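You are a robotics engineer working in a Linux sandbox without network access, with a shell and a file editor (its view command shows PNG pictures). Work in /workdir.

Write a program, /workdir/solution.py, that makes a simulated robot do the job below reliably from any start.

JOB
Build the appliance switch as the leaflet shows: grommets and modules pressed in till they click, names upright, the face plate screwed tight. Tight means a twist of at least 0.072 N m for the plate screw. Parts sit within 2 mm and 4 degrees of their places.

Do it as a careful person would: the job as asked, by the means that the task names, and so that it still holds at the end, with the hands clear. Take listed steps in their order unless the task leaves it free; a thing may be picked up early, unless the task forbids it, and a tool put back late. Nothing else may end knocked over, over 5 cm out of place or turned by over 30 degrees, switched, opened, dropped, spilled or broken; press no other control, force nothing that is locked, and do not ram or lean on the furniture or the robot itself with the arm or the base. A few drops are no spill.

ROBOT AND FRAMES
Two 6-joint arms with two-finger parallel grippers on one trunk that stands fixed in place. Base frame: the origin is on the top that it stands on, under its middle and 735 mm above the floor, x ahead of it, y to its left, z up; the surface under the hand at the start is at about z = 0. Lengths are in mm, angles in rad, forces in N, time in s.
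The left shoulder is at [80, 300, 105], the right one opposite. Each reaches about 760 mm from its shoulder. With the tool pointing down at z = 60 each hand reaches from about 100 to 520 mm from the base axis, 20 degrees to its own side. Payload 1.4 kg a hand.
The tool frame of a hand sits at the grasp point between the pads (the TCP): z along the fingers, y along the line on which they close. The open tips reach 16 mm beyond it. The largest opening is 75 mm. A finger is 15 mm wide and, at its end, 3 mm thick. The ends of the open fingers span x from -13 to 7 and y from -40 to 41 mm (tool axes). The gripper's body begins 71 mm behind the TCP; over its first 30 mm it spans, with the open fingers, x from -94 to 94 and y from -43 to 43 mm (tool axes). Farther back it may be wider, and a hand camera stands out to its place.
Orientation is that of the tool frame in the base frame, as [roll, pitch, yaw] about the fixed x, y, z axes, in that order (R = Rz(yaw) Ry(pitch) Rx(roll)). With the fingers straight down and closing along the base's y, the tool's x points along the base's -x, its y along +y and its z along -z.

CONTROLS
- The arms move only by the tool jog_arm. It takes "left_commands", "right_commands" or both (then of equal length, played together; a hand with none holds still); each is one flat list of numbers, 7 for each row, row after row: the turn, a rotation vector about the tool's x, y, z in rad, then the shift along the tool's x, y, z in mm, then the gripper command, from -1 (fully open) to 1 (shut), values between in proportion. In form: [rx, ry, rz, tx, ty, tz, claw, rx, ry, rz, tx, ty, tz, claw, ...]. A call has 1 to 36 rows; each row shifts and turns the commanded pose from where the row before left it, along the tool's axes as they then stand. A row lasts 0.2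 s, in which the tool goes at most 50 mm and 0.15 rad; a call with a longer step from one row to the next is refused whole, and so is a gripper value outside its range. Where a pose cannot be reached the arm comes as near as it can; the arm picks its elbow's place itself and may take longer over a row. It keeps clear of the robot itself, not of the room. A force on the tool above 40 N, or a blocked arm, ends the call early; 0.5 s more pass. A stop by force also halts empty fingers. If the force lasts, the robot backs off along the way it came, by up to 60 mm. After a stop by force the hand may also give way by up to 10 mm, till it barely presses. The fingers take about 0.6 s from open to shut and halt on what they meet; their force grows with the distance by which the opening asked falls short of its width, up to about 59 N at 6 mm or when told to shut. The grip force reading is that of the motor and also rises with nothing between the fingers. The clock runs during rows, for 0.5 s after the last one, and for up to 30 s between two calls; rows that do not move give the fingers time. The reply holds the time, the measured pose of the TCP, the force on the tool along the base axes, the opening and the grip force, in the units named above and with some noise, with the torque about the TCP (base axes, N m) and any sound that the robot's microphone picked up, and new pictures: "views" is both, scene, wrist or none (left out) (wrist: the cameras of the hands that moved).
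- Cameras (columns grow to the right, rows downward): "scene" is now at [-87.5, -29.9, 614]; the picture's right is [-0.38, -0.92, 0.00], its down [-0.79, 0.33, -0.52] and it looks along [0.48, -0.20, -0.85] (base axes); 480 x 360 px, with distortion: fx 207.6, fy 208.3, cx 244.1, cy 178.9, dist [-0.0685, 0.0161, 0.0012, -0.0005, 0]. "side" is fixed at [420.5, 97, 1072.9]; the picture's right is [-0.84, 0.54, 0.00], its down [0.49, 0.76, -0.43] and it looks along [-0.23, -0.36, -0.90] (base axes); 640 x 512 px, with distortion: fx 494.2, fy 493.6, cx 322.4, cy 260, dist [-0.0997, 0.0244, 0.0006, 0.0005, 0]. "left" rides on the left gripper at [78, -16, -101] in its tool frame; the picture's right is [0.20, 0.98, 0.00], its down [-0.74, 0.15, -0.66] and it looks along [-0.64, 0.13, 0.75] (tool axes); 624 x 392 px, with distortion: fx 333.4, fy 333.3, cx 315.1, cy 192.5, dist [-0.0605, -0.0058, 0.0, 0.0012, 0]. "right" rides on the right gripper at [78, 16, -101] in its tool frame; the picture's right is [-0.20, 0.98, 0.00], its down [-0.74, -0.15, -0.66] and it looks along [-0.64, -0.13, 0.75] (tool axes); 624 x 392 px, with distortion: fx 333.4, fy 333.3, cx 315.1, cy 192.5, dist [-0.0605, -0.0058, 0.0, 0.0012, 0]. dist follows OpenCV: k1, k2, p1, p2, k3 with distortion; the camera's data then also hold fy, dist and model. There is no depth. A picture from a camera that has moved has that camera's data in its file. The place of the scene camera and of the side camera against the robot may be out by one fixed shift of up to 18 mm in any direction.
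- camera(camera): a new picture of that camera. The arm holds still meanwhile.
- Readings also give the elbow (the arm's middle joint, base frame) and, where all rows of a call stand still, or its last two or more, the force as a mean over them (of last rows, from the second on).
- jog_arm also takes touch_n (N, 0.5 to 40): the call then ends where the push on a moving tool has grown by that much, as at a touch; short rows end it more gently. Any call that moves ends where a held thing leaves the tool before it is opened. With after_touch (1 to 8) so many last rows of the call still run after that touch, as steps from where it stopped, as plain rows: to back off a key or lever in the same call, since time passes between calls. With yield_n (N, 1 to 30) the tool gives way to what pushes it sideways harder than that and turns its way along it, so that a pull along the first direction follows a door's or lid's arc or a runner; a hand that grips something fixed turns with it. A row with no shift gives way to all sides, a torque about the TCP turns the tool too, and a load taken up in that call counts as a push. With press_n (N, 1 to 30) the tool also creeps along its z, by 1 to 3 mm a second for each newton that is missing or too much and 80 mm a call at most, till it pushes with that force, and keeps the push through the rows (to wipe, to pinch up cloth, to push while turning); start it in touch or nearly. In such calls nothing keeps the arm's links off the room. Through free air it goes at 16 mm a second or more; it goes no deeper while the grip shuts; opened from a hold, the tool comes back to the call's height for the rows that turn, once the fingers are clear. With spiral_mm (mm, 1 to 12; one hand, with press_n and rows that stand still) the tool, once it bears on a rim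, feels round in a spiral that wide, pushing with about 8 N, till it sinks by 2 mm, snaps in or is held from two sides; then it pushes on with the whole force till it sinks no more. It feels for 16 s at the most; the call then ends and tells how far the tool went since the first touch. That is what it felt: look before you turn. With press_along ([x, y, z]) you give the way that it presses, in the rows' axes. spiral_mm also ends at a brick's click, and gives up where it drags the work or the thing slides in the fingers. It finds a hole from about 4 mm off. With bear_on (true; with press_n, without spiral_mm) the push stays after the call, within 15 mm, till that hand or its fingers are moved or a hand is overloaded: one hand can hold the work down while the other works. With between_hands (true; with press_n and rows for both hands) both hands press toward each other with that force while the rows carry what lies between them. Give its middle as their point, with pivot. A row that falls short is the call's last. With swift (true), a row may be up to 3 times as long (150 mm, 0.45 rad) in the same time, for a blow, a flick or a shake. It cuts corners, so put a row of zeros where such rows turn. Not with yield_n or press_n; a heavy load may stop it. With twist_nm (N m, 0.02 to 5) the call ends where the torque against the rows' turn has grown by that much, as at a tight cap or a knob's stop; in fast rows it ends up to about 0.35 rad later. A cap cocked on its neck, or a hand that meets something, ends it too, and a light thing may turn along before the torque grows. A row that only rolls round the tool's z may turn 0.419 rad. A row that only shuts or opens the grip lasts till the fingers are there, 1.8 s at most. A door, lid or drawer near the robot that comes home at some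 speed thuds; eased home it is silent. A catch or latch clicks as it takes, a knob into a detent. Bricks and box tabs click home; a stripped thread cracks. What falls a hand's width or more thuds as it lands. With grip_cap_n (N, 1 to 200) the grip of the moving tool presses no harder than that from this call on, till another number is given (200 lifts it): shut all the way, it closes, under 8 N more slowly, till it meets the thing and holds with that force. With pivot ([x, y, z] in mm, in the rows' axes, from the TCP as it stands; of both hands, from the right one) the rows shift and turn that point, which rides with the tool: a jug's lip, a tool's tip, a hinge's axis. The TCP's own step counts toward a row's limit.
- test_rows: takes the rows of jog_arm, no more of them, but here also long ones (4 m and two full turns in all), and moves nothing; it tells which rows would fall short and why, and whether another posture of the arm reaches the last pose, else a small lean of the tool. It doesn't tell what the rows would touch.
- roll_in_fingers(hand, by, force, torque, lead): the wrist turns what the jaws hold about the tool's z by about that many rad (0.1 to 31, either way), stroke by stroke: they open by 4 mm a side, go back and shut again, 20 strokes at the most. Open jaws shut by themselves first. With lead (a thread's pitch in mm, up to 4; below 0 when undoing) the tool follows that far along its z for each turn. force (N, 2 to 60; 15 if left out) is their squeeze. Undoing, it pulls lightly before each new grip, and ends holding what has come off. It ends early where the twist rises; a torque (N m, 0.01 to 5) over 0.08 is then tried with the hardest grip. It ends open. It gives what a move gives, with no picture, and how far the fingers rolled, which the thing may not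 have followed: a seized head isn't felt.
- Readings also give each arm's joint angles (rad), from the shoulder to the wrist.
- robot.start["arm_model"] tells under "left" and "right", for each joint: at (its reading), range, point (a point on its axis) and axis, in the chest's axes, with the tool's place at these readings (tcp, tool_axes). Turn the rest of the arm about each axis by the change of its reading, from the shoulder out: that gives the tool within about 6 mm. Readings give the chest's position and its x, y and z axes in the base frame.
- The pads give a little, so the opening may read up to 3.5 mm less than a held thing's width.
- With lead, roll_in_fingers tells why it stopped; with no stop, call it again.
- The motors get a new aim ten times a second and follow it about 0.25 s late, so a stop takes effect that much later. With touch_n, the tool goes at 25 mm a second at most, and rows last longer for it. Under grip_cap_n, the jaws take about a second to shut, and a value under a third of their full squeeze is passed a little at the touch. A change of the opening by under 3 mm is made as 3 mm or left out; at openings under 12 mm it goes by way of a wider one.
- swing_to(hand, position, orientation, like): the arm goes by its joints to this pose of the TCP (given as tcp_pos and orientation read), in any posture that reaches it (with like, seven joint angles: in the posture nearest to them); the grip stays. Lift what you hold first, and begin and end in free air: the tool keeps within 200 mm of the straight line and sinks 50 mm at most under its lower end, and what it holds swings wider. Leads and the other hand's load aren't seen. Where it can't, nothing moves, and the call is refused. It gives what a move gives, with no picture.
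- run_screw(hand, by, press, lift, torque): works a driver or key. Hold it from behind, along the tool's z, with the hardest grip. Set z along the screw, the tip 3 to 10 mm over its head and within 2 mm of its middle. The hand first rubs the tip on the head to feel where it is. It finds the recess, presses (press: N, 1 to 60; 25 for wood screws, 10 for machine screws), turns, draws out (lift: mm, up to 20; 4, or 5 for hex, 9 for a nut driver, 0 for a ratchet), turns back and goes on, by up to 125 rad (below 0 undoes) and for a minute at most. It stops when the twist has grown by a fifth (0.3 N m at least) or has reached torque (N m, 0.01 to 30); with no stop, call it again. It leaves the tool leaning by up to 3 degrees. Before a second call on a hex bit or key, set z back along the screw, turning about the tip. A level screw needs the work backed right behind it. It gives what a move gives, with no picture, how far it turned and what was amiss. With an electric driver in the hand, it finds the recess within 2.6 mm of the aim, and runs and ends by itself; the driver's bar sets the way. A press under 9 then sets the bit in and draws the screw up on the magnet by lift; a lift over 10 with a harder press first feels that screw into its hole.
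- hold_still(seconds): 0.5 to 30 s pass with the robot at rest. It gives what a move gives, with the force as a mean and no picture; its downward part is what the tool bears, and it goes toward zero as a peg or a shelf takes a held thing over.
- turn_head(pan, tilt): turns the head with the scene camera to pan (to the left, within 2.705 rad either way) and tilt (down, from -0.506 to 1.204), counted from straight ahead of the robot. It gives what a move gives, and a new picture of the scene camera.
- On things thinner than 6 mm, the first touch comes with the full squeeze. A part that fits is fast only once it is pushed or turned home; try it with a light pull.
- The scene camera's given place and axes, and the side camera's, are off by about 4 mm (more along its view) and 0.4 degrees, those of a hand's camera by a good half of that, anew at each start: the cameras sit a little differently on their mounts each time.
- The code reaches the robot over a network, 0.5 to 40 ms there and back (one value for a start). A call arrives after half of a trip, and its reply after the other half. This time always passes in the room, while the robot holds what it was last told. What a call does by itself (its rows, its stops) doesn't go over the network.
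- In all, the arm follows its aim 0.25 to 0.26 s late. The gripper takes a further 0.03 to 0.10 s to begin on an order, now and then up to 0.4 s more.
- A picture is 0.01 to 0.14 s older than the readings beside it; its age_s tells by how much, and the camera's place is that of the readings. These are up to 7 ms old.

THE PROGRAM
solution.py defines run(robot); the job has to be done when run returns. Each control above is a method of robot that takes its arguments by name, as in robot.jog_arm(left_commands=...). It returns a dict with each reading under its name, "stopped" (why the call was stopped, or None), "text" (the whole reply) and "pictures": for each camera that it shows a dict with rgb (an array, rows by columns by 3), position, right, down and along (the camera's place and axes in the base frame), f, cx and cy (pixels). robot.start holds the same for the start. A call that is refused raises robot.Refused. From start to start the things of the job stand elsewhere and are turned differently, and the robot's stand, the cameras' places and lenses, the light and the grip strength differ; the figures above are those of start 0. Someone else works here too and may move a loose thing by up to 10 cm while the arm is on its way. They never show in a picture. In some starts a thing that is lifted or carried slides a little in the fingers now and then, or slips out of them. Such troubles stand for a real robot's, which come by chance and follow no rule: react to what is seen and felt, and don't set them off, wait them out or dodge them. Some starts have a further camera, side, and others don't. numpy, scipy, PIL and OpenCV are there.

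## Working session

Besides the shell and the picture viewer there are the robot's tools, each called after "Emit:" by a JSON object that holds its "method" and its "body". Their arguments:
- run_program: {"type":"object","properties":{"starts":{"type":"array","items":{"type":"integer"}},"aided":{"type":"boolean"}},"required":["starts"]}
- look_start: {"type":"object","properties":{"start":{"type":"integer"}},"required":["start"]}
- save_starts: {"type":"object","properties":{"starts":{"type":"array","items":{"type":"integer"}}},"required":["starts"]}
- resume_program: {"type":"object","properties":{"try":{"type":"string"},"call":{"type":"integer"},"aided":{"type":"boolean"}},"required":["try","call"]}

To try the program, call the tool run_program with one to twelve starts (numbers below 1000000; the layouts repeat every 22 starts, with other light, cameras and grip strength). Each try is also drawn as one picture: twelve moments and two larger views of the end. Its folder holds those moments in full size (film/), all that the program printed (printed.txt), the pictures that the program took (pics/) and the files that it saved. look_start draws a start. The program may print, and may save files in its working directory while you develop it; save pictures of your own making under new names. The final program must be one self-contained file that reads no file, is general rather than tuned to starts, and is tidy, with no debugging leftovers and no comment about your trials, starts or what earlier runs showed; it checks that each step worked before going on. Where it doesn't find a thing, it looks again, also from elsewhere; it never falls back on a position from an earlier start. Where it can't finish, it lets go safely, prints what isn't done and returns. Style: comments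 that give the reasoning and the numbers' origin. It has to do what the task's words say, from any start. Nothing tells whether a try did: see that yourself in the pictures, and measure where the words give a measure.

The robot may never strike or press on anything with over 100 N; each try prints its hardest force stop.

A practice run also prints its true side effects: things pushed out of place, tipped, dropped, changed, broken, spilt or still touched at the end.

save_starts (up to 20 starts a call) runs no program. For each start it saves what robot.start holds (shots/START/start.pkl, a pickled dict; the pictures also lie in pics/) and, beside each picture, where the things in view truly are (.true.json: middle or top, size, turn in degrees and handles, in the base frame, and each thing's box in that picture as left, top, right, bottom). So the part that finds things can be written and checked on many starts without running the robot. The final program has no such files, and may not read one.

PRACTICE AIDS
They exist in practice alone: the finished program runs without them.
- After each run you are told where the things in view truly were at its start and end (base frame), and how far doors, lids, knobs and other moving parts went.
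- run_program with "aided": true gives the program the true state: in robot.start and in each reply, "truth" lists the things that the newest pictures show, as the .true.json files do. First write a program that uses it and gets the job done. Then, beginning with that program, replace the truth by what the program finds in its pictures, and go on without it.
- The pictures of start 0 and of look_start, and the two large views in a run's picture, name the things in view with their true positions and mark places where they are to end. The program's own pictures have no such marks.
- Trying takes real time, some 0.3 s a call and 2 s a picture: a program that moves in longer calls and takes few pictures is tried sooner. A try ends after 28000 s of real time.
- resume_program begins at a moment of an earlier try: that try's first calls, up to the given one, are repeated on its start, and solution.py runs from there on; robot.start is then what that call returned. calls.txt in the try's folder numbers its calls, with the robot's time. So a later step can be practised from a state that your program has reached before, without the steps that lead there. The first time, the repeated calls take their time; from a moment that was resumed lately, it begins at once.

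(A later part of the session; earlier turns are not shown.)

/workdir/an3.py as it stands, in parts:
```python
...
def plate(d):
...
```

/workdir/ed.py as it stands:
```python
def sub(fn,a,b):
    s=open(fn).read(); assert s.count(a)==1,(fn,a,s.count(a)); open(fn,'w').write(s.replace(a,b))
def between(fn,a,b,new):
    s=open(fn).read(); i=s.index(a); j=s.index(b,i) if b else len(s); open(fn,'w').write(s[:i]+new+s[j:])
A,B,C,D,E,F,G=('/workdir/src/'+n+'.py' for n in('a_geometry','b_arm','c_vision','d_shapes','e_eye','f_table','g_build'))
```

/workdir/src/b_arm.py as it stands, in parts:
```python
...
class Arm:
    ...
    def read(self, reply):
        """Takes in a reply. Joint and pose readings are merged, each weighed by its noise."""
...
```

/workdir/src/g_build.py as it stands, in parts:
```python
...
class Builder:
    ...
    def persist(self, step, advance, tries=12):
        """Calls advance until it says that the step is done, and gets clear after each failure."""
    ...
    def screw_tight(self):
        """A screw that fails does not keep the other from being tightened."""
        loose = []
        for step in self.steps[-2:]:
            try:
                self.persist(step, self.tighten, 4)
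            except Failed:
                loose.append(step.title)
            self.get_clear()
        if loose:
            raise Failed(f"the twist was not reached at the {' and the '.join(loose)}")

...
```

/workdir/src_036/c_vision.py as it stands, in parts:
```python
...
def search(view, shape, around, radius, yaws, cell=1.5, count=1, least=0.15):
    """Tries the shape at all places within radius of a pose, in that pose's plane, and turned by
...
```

View /workdir/v/a.png

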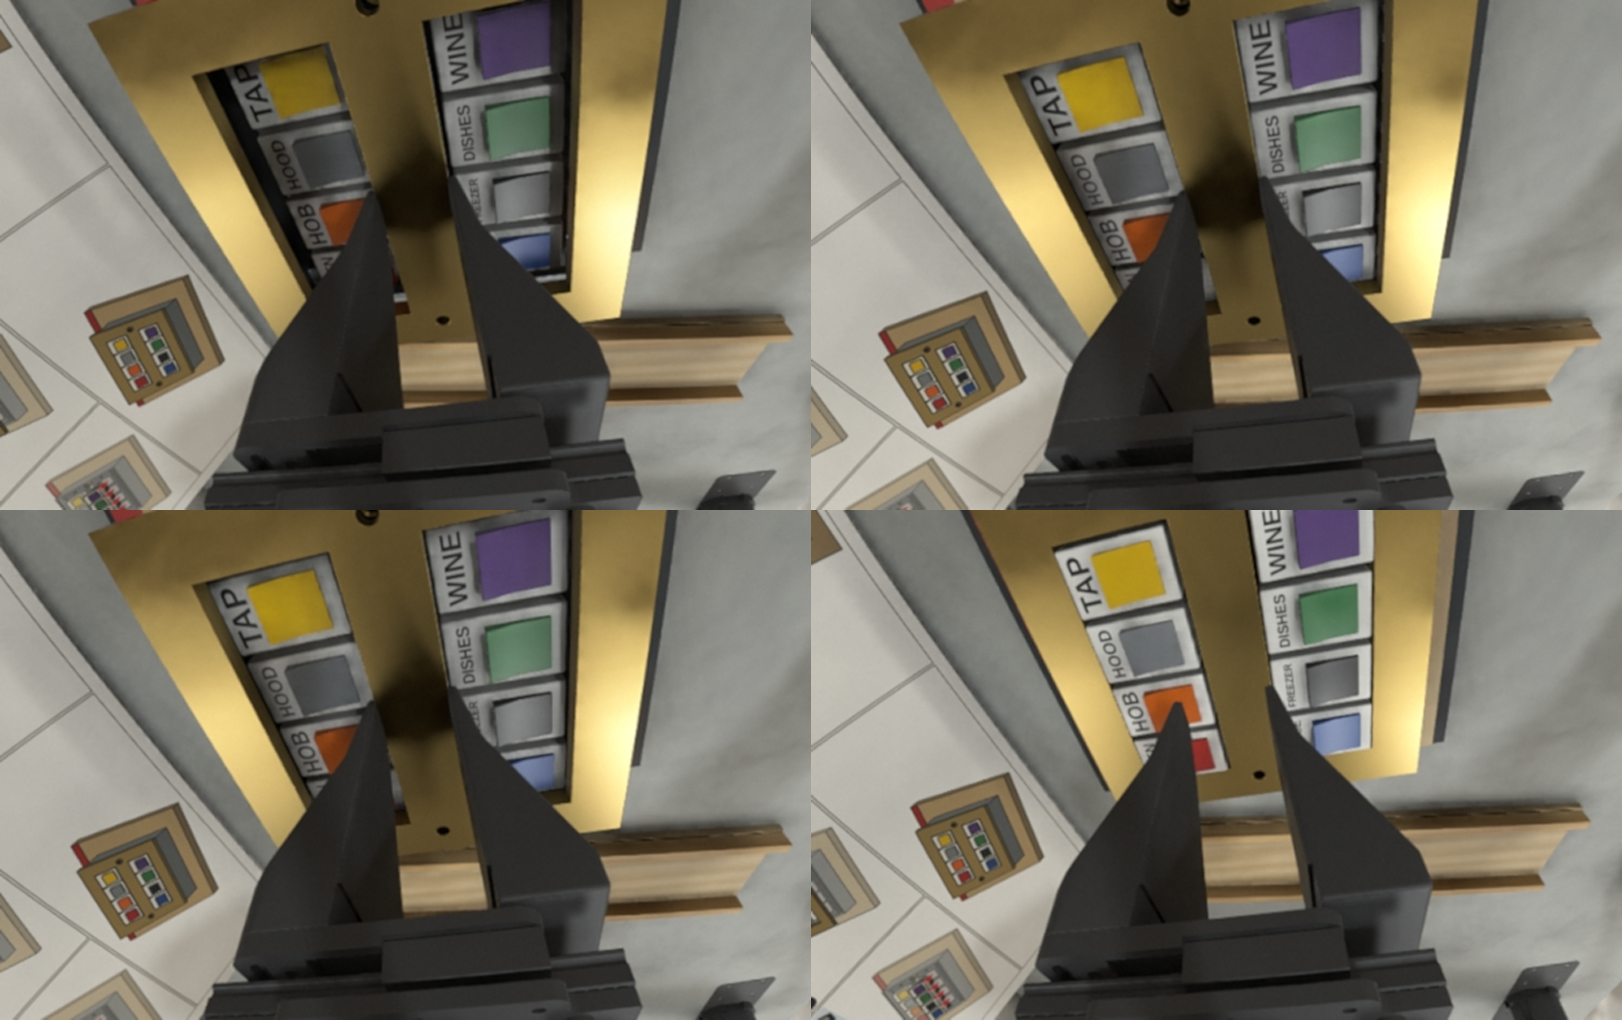

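```bash
cd /workdir; cat > t82.py <<'E'
import glob,re,sys,numpy as np
np.set_printoptions(suppress=True,precision=2,linewidth=200)
rows=[]
for pat in sys.argv[1:]:
  for d in sorted(glob.glob(pat)):
    try: t=open(d+'/notes.txt').read()
    except: continue
    m=re.search(r'== face plate(.*?)(== left screw|$)',t,re.S)
    if not m: continue
    L=m.group(1).split('\n'); att=[];cur=None
    for l in L:
        if ' line_up ' in l and 'shift' in l:
            g=re.findall(r'\[([^\]]*)\]',l); cur=dict(lu=np.array(g[1].split(),float),sh=np.array(g[2].split(),float),e=[],ok=True); att.append(cur)
        elif cur and ' see_entry ' in l and '!!' not in l:
            g=re.findall(r'\[([^\]]*)\]',l); cur['e'].append(np.array(g[1].split(),float))
        elif cur and ('on the rim' in l or '!!' in l or 'sits False' in l): cur['ok']=False
    print(d,len(att),' '.join(('+' if a['ok'] else '-')+str(a['e'][0][[0,1,2,5]] if a['e'] else '') for a in att[:4]))
    rows+=[(a['ok'],*a['e'][0],d[-2:]=='93') for a in att if a['e']]
R=np.array(rows,float); R=R[R[:,-1]==0]
for ok in(1,0): print(ok,(R[:,0]==ok).sum(),R[R[:,0]==ok][:,1:7].mean(0),R[R[:,0]==ok][:,1:7].std(0))
E
python3 t82.py 'runs/031*' 'runs/032*' 'runs/033*' 'runs/034*' 'runs/037*'
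```

```text
runs/033_start66 0 
runs/033_start67 0 
runs/033_start68 0 
runs/033_start69 0 
runs/033_start70 0 
runs/034_start72 1 +[-0.3 -0.1 -3.6  5. ]
runs/034_start73 4 -[1.9 0.2 2.1 0.7] -[0.2 0.6 1.7 6.4] -[-0.5  0.1  1.2 -2.7] +[-0.1 -0.1 -0.8  3.7]
runs/034_start74 1 +[ 0.1 -0.5 -2.8 -1.7]
runs/034_start75 2 -[ 0.3 -0.6  0.4 -0.9] +[ 0.1 -0.5 -2.6 -3.3]
runs/034_start76 1 +[-0.1 -0.6 -3.  -0.5]
runs/034_start77 1 +[-0.2 -0.1 -2.7 -3.4]
runs/034_start78 1 +[-0.1 -0.6 -2.1 -4. ]
runs/034_start79 1 +[-0.1  0.1 -1.5 -0.7]
runs/034_start81 2 -[ 0.6 -0.3  0.7 -3.5] +[ 0.1 -0.5 -2.4  3.9]
runs/034_start82 2 -[-0.4 -0.5  0.2 -8.5] +[-0.  -0.4  0.  -7.5]
runs/034_start83 1 +[-0.2 -0.3 -2.4  3.5]
runs/037_start84 1 +[-0.2 -0.6 -2.5  0.4]
runs/037_start85 2 -[-0.2 -0.2  1.1  4.7] +[-0.  -0.1 -3.1 -2.5]
runs/037_start86 1 +[-0.1 -0.3 -1.4  2.5]
runs/037_start87 2 -[-0.  -0.6  0.5  2. ] +[ 0.1 -0.4  0.2 -0. ]
runs/037_start88 5 -[-0.4 -0.5  0.9 -5.7] -[ 0.1 -0.4  0.3 -2.6] -[-0.7 -0.1  0.4  0.5] -[ 0.3 -0.5 -0.  -1.3]
runs/037_start89 1 +[-0.1 -0.  -2.5  2.1]
runs/037_start90 1 +[ 0.1 -0.2 -1.9  0.7]
runs/037_start91 1 +[-0.1  0.2 -1.5  0.8]
runs/037_start92 1 +[-0.2 -0.  -2.6 -1.7]
runs/037_start93 22 -[-0.2 -0.6  0.9 -2.4] -[ 0.3 -0.6  0.  -7.6] -[-0.3  0.1 -0.4 -2.5] -[-0.1 -1.2  0.5 -5.2]
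runs/037_start94 1 +[-0.2 -0.  -2.   1.3]
runs/037_start95 1 +[ 0.1 -0.5 -0.9  2.2]
1 22 [-0.07 -0.25 -2.03 -3.8   7.88 -0.07] [0.12 0.25 0.96 4.78 5.46 3.  ]
0 12 [ 0.1  -0.23  0.79 -4.54 -1.26 -0.91] [0.66 0.36 0.61 3.12 3.32 3.99]
```

```bash
cd /workdir; python3 - <<'E'
from ed import *
sub(G,"self.persist(step, self.tighten, 4)","self.persist(step, self.tighten, 6)")
E
./mk.sh; ls resume.txt 2>/dev/null; cat src/b_arm.py
```

```text
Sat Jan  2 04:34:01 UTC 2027


# ---------------------------------------------------------------------------------------------
# The arm
# ---------------------------------------------------------------------------------------------

JOINTS = [0, 1, 3, 4, 5, 6]                                 # the third of the seven never moves
STIFFNESS = np.array([80, 80, 80, 10, 10, 10]) * 1e3        # N mm/rad: force read over lag read
FRICTION = np.array([5, 10, 11, 11, 7, 6]) * 1e-3           # rad by which a moving joint trails
MOST_SAG = 0.014                                            # rad; more than that is no sag but a touch


def eased(rows):
    """Shares of a way, slow at both ends and nowhere faster than in so many even rows."""
    rows = int(np.ceil(rows * np.pi / 2)) + 1
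    return (1 - np.cos(np.arange(1, rows + 1) * np.pi / rows)) / 2


class Chain:
    """The arm's kinematics, from robot.start["arm_model"]."""

    def __init__(self, start, side):
        model, chest = start["arm_model"][side], np.array(start["chest position"])
        self.rest = np.array(model["at"])[JOINTS]
        self.limits = np.array(model["range"])[JOINTS]
        self.points = np.array(model["point"])[JOINTS] + chest
        axes = np.array(model["axis"])[JOINTS]
        self.axes = axes / np.linalg.norm(axes, axis=1, keepdims=True)
        self.tool = pose(model["tcp"] + chest,
                         Rotation.from_matrix(np.transpose(model["tool_axes"])).as_matrix())

    def forward(self, q):
        """The tool's pose and its Jacobian."""
        R, t, axes, points = np.eye(3), np.zeros(3), [], []
        for axis, point, angle in zip(self.axes, self.points, q - self.rest):
            axes.append(R @ axis)
            points.append(R @ point + t)
            R = R @ turn(axis * angle)
            t = points[-1] - R @ point
        T = pose(t, R) @ self.tool
        return T, np.vstack([np.cross(axes, T[:3, 3] - points).T, np.transpose(axes)])

    def solve(self, goal, q):
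        """The joint angles near q that give this pose, or None."""
        for _ in range(40):
            T, J = self.forward(q)
            step = np.linalg.lstsq(J, gap(goal, T), rcond=None)[0]
            if abs(step).max() < 1e-5:
                return q
            q = q + step * min(1, 0.3 / abs(step).max())
        return None


class Arm:
    """Moves the hand to true poses in spite of joint offsets, sag and friction.

    A joint comes to rest short of its aim by sag + friction in the way it last went. The sag is
    tracked from move to move and both are added to the aim. Since rows are steps from the last
    commanded pose, that pose is kept here as well.
    """

    def __init__(self, robot, side):
        self.robot, self.side = robot, side
        self.chain = Chain(robot.start, side)
        self.axis = self.chain.points[0, :2]        # where the arm's first joint stands
        self.offsets = np.zeros(6)                  # true joint angle minus reading
        self.sag = np.zeros(6)
        self.ring = 290                             # how far from its axis the hand swings freely
        self.claw = -1.0
        self.heard = ""
        self.read(robot.start)
        self.aim = self.q.copy()

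    def read(self, reply):
        """Takes in a reply. Joint and pose readings are merged, each weighed by its noise."""
        self.reply = reply
        q = np.array(reply[self.side + "_joint angles"])[JOINTS]
        told = pose(reply[self.side + "_tcp_pos"],
                    Rotation.from_euler("xyz", reply[self.side + "_orientation"]).as_matrix())
        T, J = self.chain.forward(q)
        weight = 1 / np.array([0.15] * 3 + [1.5e-3] * 3)
        rows = np.vstack([J * weight[:, None], np.eye(6) / 0.7e-3])
        self.q = q + np.linalg.lstsq(rows, np.r_[gap(told, T) * weight, np.zeros(6)], rcond=None)[0]
        self.opening = reply[self.side + "_opening"]
        self.heard += str(reply.get("heard", ""))

    @property
    def tool(self):
        return self.chain.forward(self.q + self.offsets)[0]

    def joints_for(self, goal, near=None, margin=0.02):
        """The readings at which the hand truly has this pose, or None if it is out of reach."""
        if near is None:
            # The posture at the start, swung toward the goal and rolled to its yaw.
            bearing = np.arctan2(*(goal[:2, 3] - self.axis)[::-1])
            near = np.r_[bearing, self.chain.rest[1:5], wrap(bearing - yaw_of(goal) + np.pi)]
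        q = self.chain.solve(goal, near + self.offsets)
        if q is None:
            return None
        q = q - self.offsets
        low, high = self.chain.limits.T
        return q if ((q > low + margin) & (q < high - margin)).all() else None

    def outline(self, T, opening):
        """Points on the hand at T, and on the wrist's motor: 168 mm behind the TCP that sticks out
        from the roll axis by 100 mm, always away from the arm's foot."""
        hub = apply(T, (-44, 0, -168))
        side = np.r_[heading(np.arctan2(*(hub[:2] - self.axis)[::-1]) + np.pi / 2), 0]
        axes = np.array([np.cross(T[:3, 2], side), side, T[:3, 2]])
        motor = np.array(list(itertools.product(range(0, 106, 15), (-34, -12, 12, 34), (-34, 34))))
        return np.vstack([apply(T, hand_points(opening)), hub + motor @ axes])

    def leaned(self, goal):
        """The pose with the tips swung outward as far as the wrist's range makes necessary."""
        out = goal[:2, 3] - self.axis
        hinge = np.array([out[1], -out[0], 0]) / np.linalg.norm(out)
        for lean in np.arange(0, 0.9, 0.03):
            T = pose(goal[:3, 3], turn(lean * hinge) @ goal[:3, :3])
            if self.joints_for(T, margin=0.035) is not None:
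                return T
        raise Failed("a pose is out of reach")

    def rows(self, aims):
        """The rows through these joint aims, as jog_arm takes them; a still row is exactly zero."""
        poses = [self.chain.forward(aim)[0] for aim in [self.aim, *aims]]
        steps = [to_step(inverse(a) @ b).round(7) for a, b in zip(poses, poses[1:])]
        return {self.side + "_commands": [float(value) for step in steps
                                          for value in (*step[3:], *step[:3], self.claw)]}

    def send(self, aims, **options):
        """Plays a list of joint aims, one to a row."""
        for first in range(0, len(aims), 36):
            some = aims[first:first + 36]
            self.read(self.robot.jog_arm(**self.rows(some), **options))
            self.check()
            self.aim = some[-1]

    def check(self):
        """After a call that ended early, the commanded pose is the measured one."""
        if self.reply["stopped"] or any("out of reach" in key for key in self.reply):
            self.aim = self.q.copy()
            raise Failed(self.reply["stopped"] or "a pose was out of reach")

    def anchor(self):
        """Makes the commanded pose known again, as it shifts a little whenever the hand bears on
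        something. swing_to is the one control that sets it outright."""
        self.aim = self.q + self.sag
        T = self.chain.forward(self.aim)[0]
        self.read(self.robot.swing_to(
            hand=self.side, position=T[:3, 3].tolist(),
            orientation=Rotation.from_matrix(T[:3, :3]).as_euler("xyz").tolist(),
            like=self.reply[self.side + "_joint angles"]))
        self.check()

    def path(self, start, goal, pace, q):
        """Joint angles along a straight line, eased at both ends, at most pace mm to a row."""
        step = gap(goal, start)
        rows = max(np.linalg.norm(step[:3]) / pace, np.linalg.norm(step[3:]) / min(0.13, pace / 200))
        path = []
        for share in eased(rows):
            q = self.joints_for(pose(start[:3, 3] + share * step[:3],
                                     turn(share * step[3:]) @ start[:3, :3]), q)
            if q is None:
                raise Failed("a pose on the way is out of reach")
            path.append(q)
        return path

    def move(self, *goals, pace=40, learn=True, **options):
        """Goes through these poses along straight lines."""
        start, path = self.tool, [self.q]
        for goal in goals:
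            path += self.path(start, goal, pace, path[-1])
            start = goal
        self.follow(path, learn, **options)

    def swing(self, start, end):
        """Joint angles straight from one posture to another, eased at both ends."""
        poses = [self.chain.forward(q)[0] for q in np.linspace(start, end, 11)]
        steps = np.array([to_step(inverse(a) @ b) for a, b in zip(poses, poses[1:])])
        rows = 10 * max(np.linalg.norm(steps[:, :3], axis=1).max() / 40,
                        np.linalg.norm(steps[:, 3:], axis=1).max() / 0.13)
        return [start + share * (end - start) for share in eased(rows)]

    def way_out(self, T, height):
        """The poses that lead from T up to a height and in to where the arm can swing freely."""
        way = [T]
        if T[2, 3] < height - 3:
            way.append(self.leaned(at_height(T, height)))
        if self.reach(T) > self.ring + 1:
            way.append(self.leaned(self.drawn_in(way[-1], self.ring)))
        return way

    def reach(self, T):
        return np.linalg.norm(T[:2, 3] - self.axis)

    def drawn_in(self, T, reach):
        return moved(T, *((T[:2, 3] - self.axis) * min(0, reach / self.reach(T) - 1)))

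    def route(self, goal, height=105):
        """The way to a pose over the top of what is on the table, the TCP at this height or more."""
        start, goal, path = self.tool, self.leaned(goal), [self.q]
        out, back = self.way_out(start, height), self.way_out(goal, height)[::-1]
        for a, b in zip(out, out[1:]):
            path += self.path(a, b, 40, path[-1])
        path += self.swing(path[-1], self.joints_for(back[0]))
        for a, b in zip(back, back[1:]):
            path += self.path(a, b, 40, path[-1])
        return path

    def travel(self, goal, height=105):
        self.follow(self.route(goal, height))

    def keeps_off_itself(self, goal):
        """Asks the robot whether it can go there. It only ever minds poses near the arm's foot."""
        if self.reach(goal) > 200:
            return True
        path = self.route(self.drawn_in(goal, self.reach(goal) - 4))
        aims = [path[k] + self.sag for k in np.linspace(0, len(path) - 1, 12).astype(int)]
        return "fall short" not in self.robot.test_rows(**self.rows(aims))["text"]

    def follow(self, path, learn=True, **options):
        """Plays a path of joint angles. In touch with things, learn is to be off."""
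        lag, aims, ways = self.aim - self.q - self.sag, [], np.zeros(6)
        for before, q in zip(path, path[1:]):
            # A joint that turns about first has to be led through its friction; one that hardly
            # moves keeps its lag, as breaking it loose would only scatter it.
            share = np.clip(abs(q - before) / 0.004, 0, 1)
            lag = lag + share * (np.sign(q - before) * FRICTION * 0.8 - lag)
            ways = ways + share * (np.sign(q - before) - ways)
            aims.append(q + self.sag + np.clip(lag, -1.5 * FRICTION, 1.5 * FRICTION))
        self.send(aims, **options)
        if learn:
            self.learn(0.3 * abs(ways) * (self.aim - self.q - self.sag - ways * FRICTION))

    def learn(self, change):
        self.sag = np.clip(self.sag + change, -MOST_SAG, MOST_SAG)

    def shake(self, q, used=True):
        """Brings the joints in use to q by a dying shake, which frees them from their friction."""
        aim = np.where(used, q + self.sag, self.aim)
        swing = FRICTION * [1, 1, -1, 1, 1, 1] * used       # the elbow against shoulder and wrist
        way = self.swing(self.aim, aim) if abs(aim - self.aim).max() > 0.04 else []
        self.send(way + [aim + swing * size * (-1) ** k for k, size in enumerate(np.linspace(2.8, 0.9, 10))]
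                  + [aim])
        self.learn(0.6 * (self.aim - self.q - self.sag) * used)

    def jacobian(self, point):
        """For a point that rides with the tool."""
        T, J = self.chain.forward(self.q + self.offsets)
        J[:3] += np.cross(J[3:].T, T[:3, :3] @ point).T
        return J

    def settle(self, goal, point=(0, 0, 0), within=0.45, above=8.0, afresh=True):
        """Stops above a goal pose, on the arc on which sink() then brings a point of the tool to
        within so many mm of where the goal has it."""
        allowed = np.array([within, within, 2.5, 0.015, 0.015, 0.008])
        target = self.joints_for(goal, self.q)
        if target is None:
            raise Failed("a pose is out of reach")
        target[1] += above / self.jacobian(point)[2, 1]
        if afresh:
            self.shake(target)
        for _ in range(7):
            # What is left of an error once the shoulder has brought the point down, and the height.
            J = self.jacobian(point)
            J = (J - np.outer(J[:, 1] * [1, 1, 0, 1, 1, 1], J[2]) / J[2, 1]) / allowed[:, None]
            error = J @ (target - self.q)
            if abs(error).max() < 1:
                return
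            # Each joint that is shaken comes to rest some 1.5 mrad off: use those that leave least.
            options = []
            for used in map(np.array, itertools.product((False, True), repeat=6)):
                if used.any():
                    change = np.zeros(6)
                    change[used] = np.linalg.lstsq(J[:, used], error, rcond=None)[0]
                    left = np.sum((error - J @ change) ** 2) + np.sum((1.2e-3 * J[:, used]) ** 2)
                    options.append((left + 0.01 * used.sum() + np.sum((change / 0.03) ** 2), change, used))
            _, change, used = min(options, key=lambda option: option[0])
            self.shake(self.q + change, used)

    def sink(self, depth, point=(0, 0, 0)):
        """Lowers the hand by the shoulder alone. The other joints stay stuck, so the line is kept."""
        change = -depth / self.jacobian(point)[2, 1]
        aim = self.aim.copy()
        aim[1] = self.q[1] + self.sag[1] + change + np.sign(change) * FRICTION[1]
        rows = 2 + int(abs(depth) / 3)
        self.send([self.aim + (aim - self.aim) * (k + 1) / rows for k in range(rows)])

    def level(self, height, within=0.8):
        """Brings the TCP to a height that it is near already, unless something is in the way."""
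        sag = self.sag
        for _ in range(5):
            if abs(self.tool[2, 3] - height) < within:
                return
            self.sink(self.tool[2, 3] - height)
            self.learn(np.eye(6)[1] * 0.7 * np.clip(height - self.tool[2, 3], -2, 2) / self.jacobian((0, 0, 0))[2, 1])
        self.sag = sag

    def lag_for(self, force, point=(0, 0, 0)):
        """How far the aims must lie beyond the joints for this force at a point of the tool."""
        return self.jacobian(point)[:3].T @ force / STIFFNESS

    def ramp(self, aim, rows):
        self.send([self.aim + (aim - self.aim) * (k + 1) / rows for k in range(rows)])

    def ask(self, opening):
        """Sets the opening in mm for the rows to come; 0 is the hardest grip."""
        self.claw = float(np.clip(1 - opening / 37.5, -1, 1))

    def grip(self, opening):
        self.ask(opening)
        self.send([self.aim])
```

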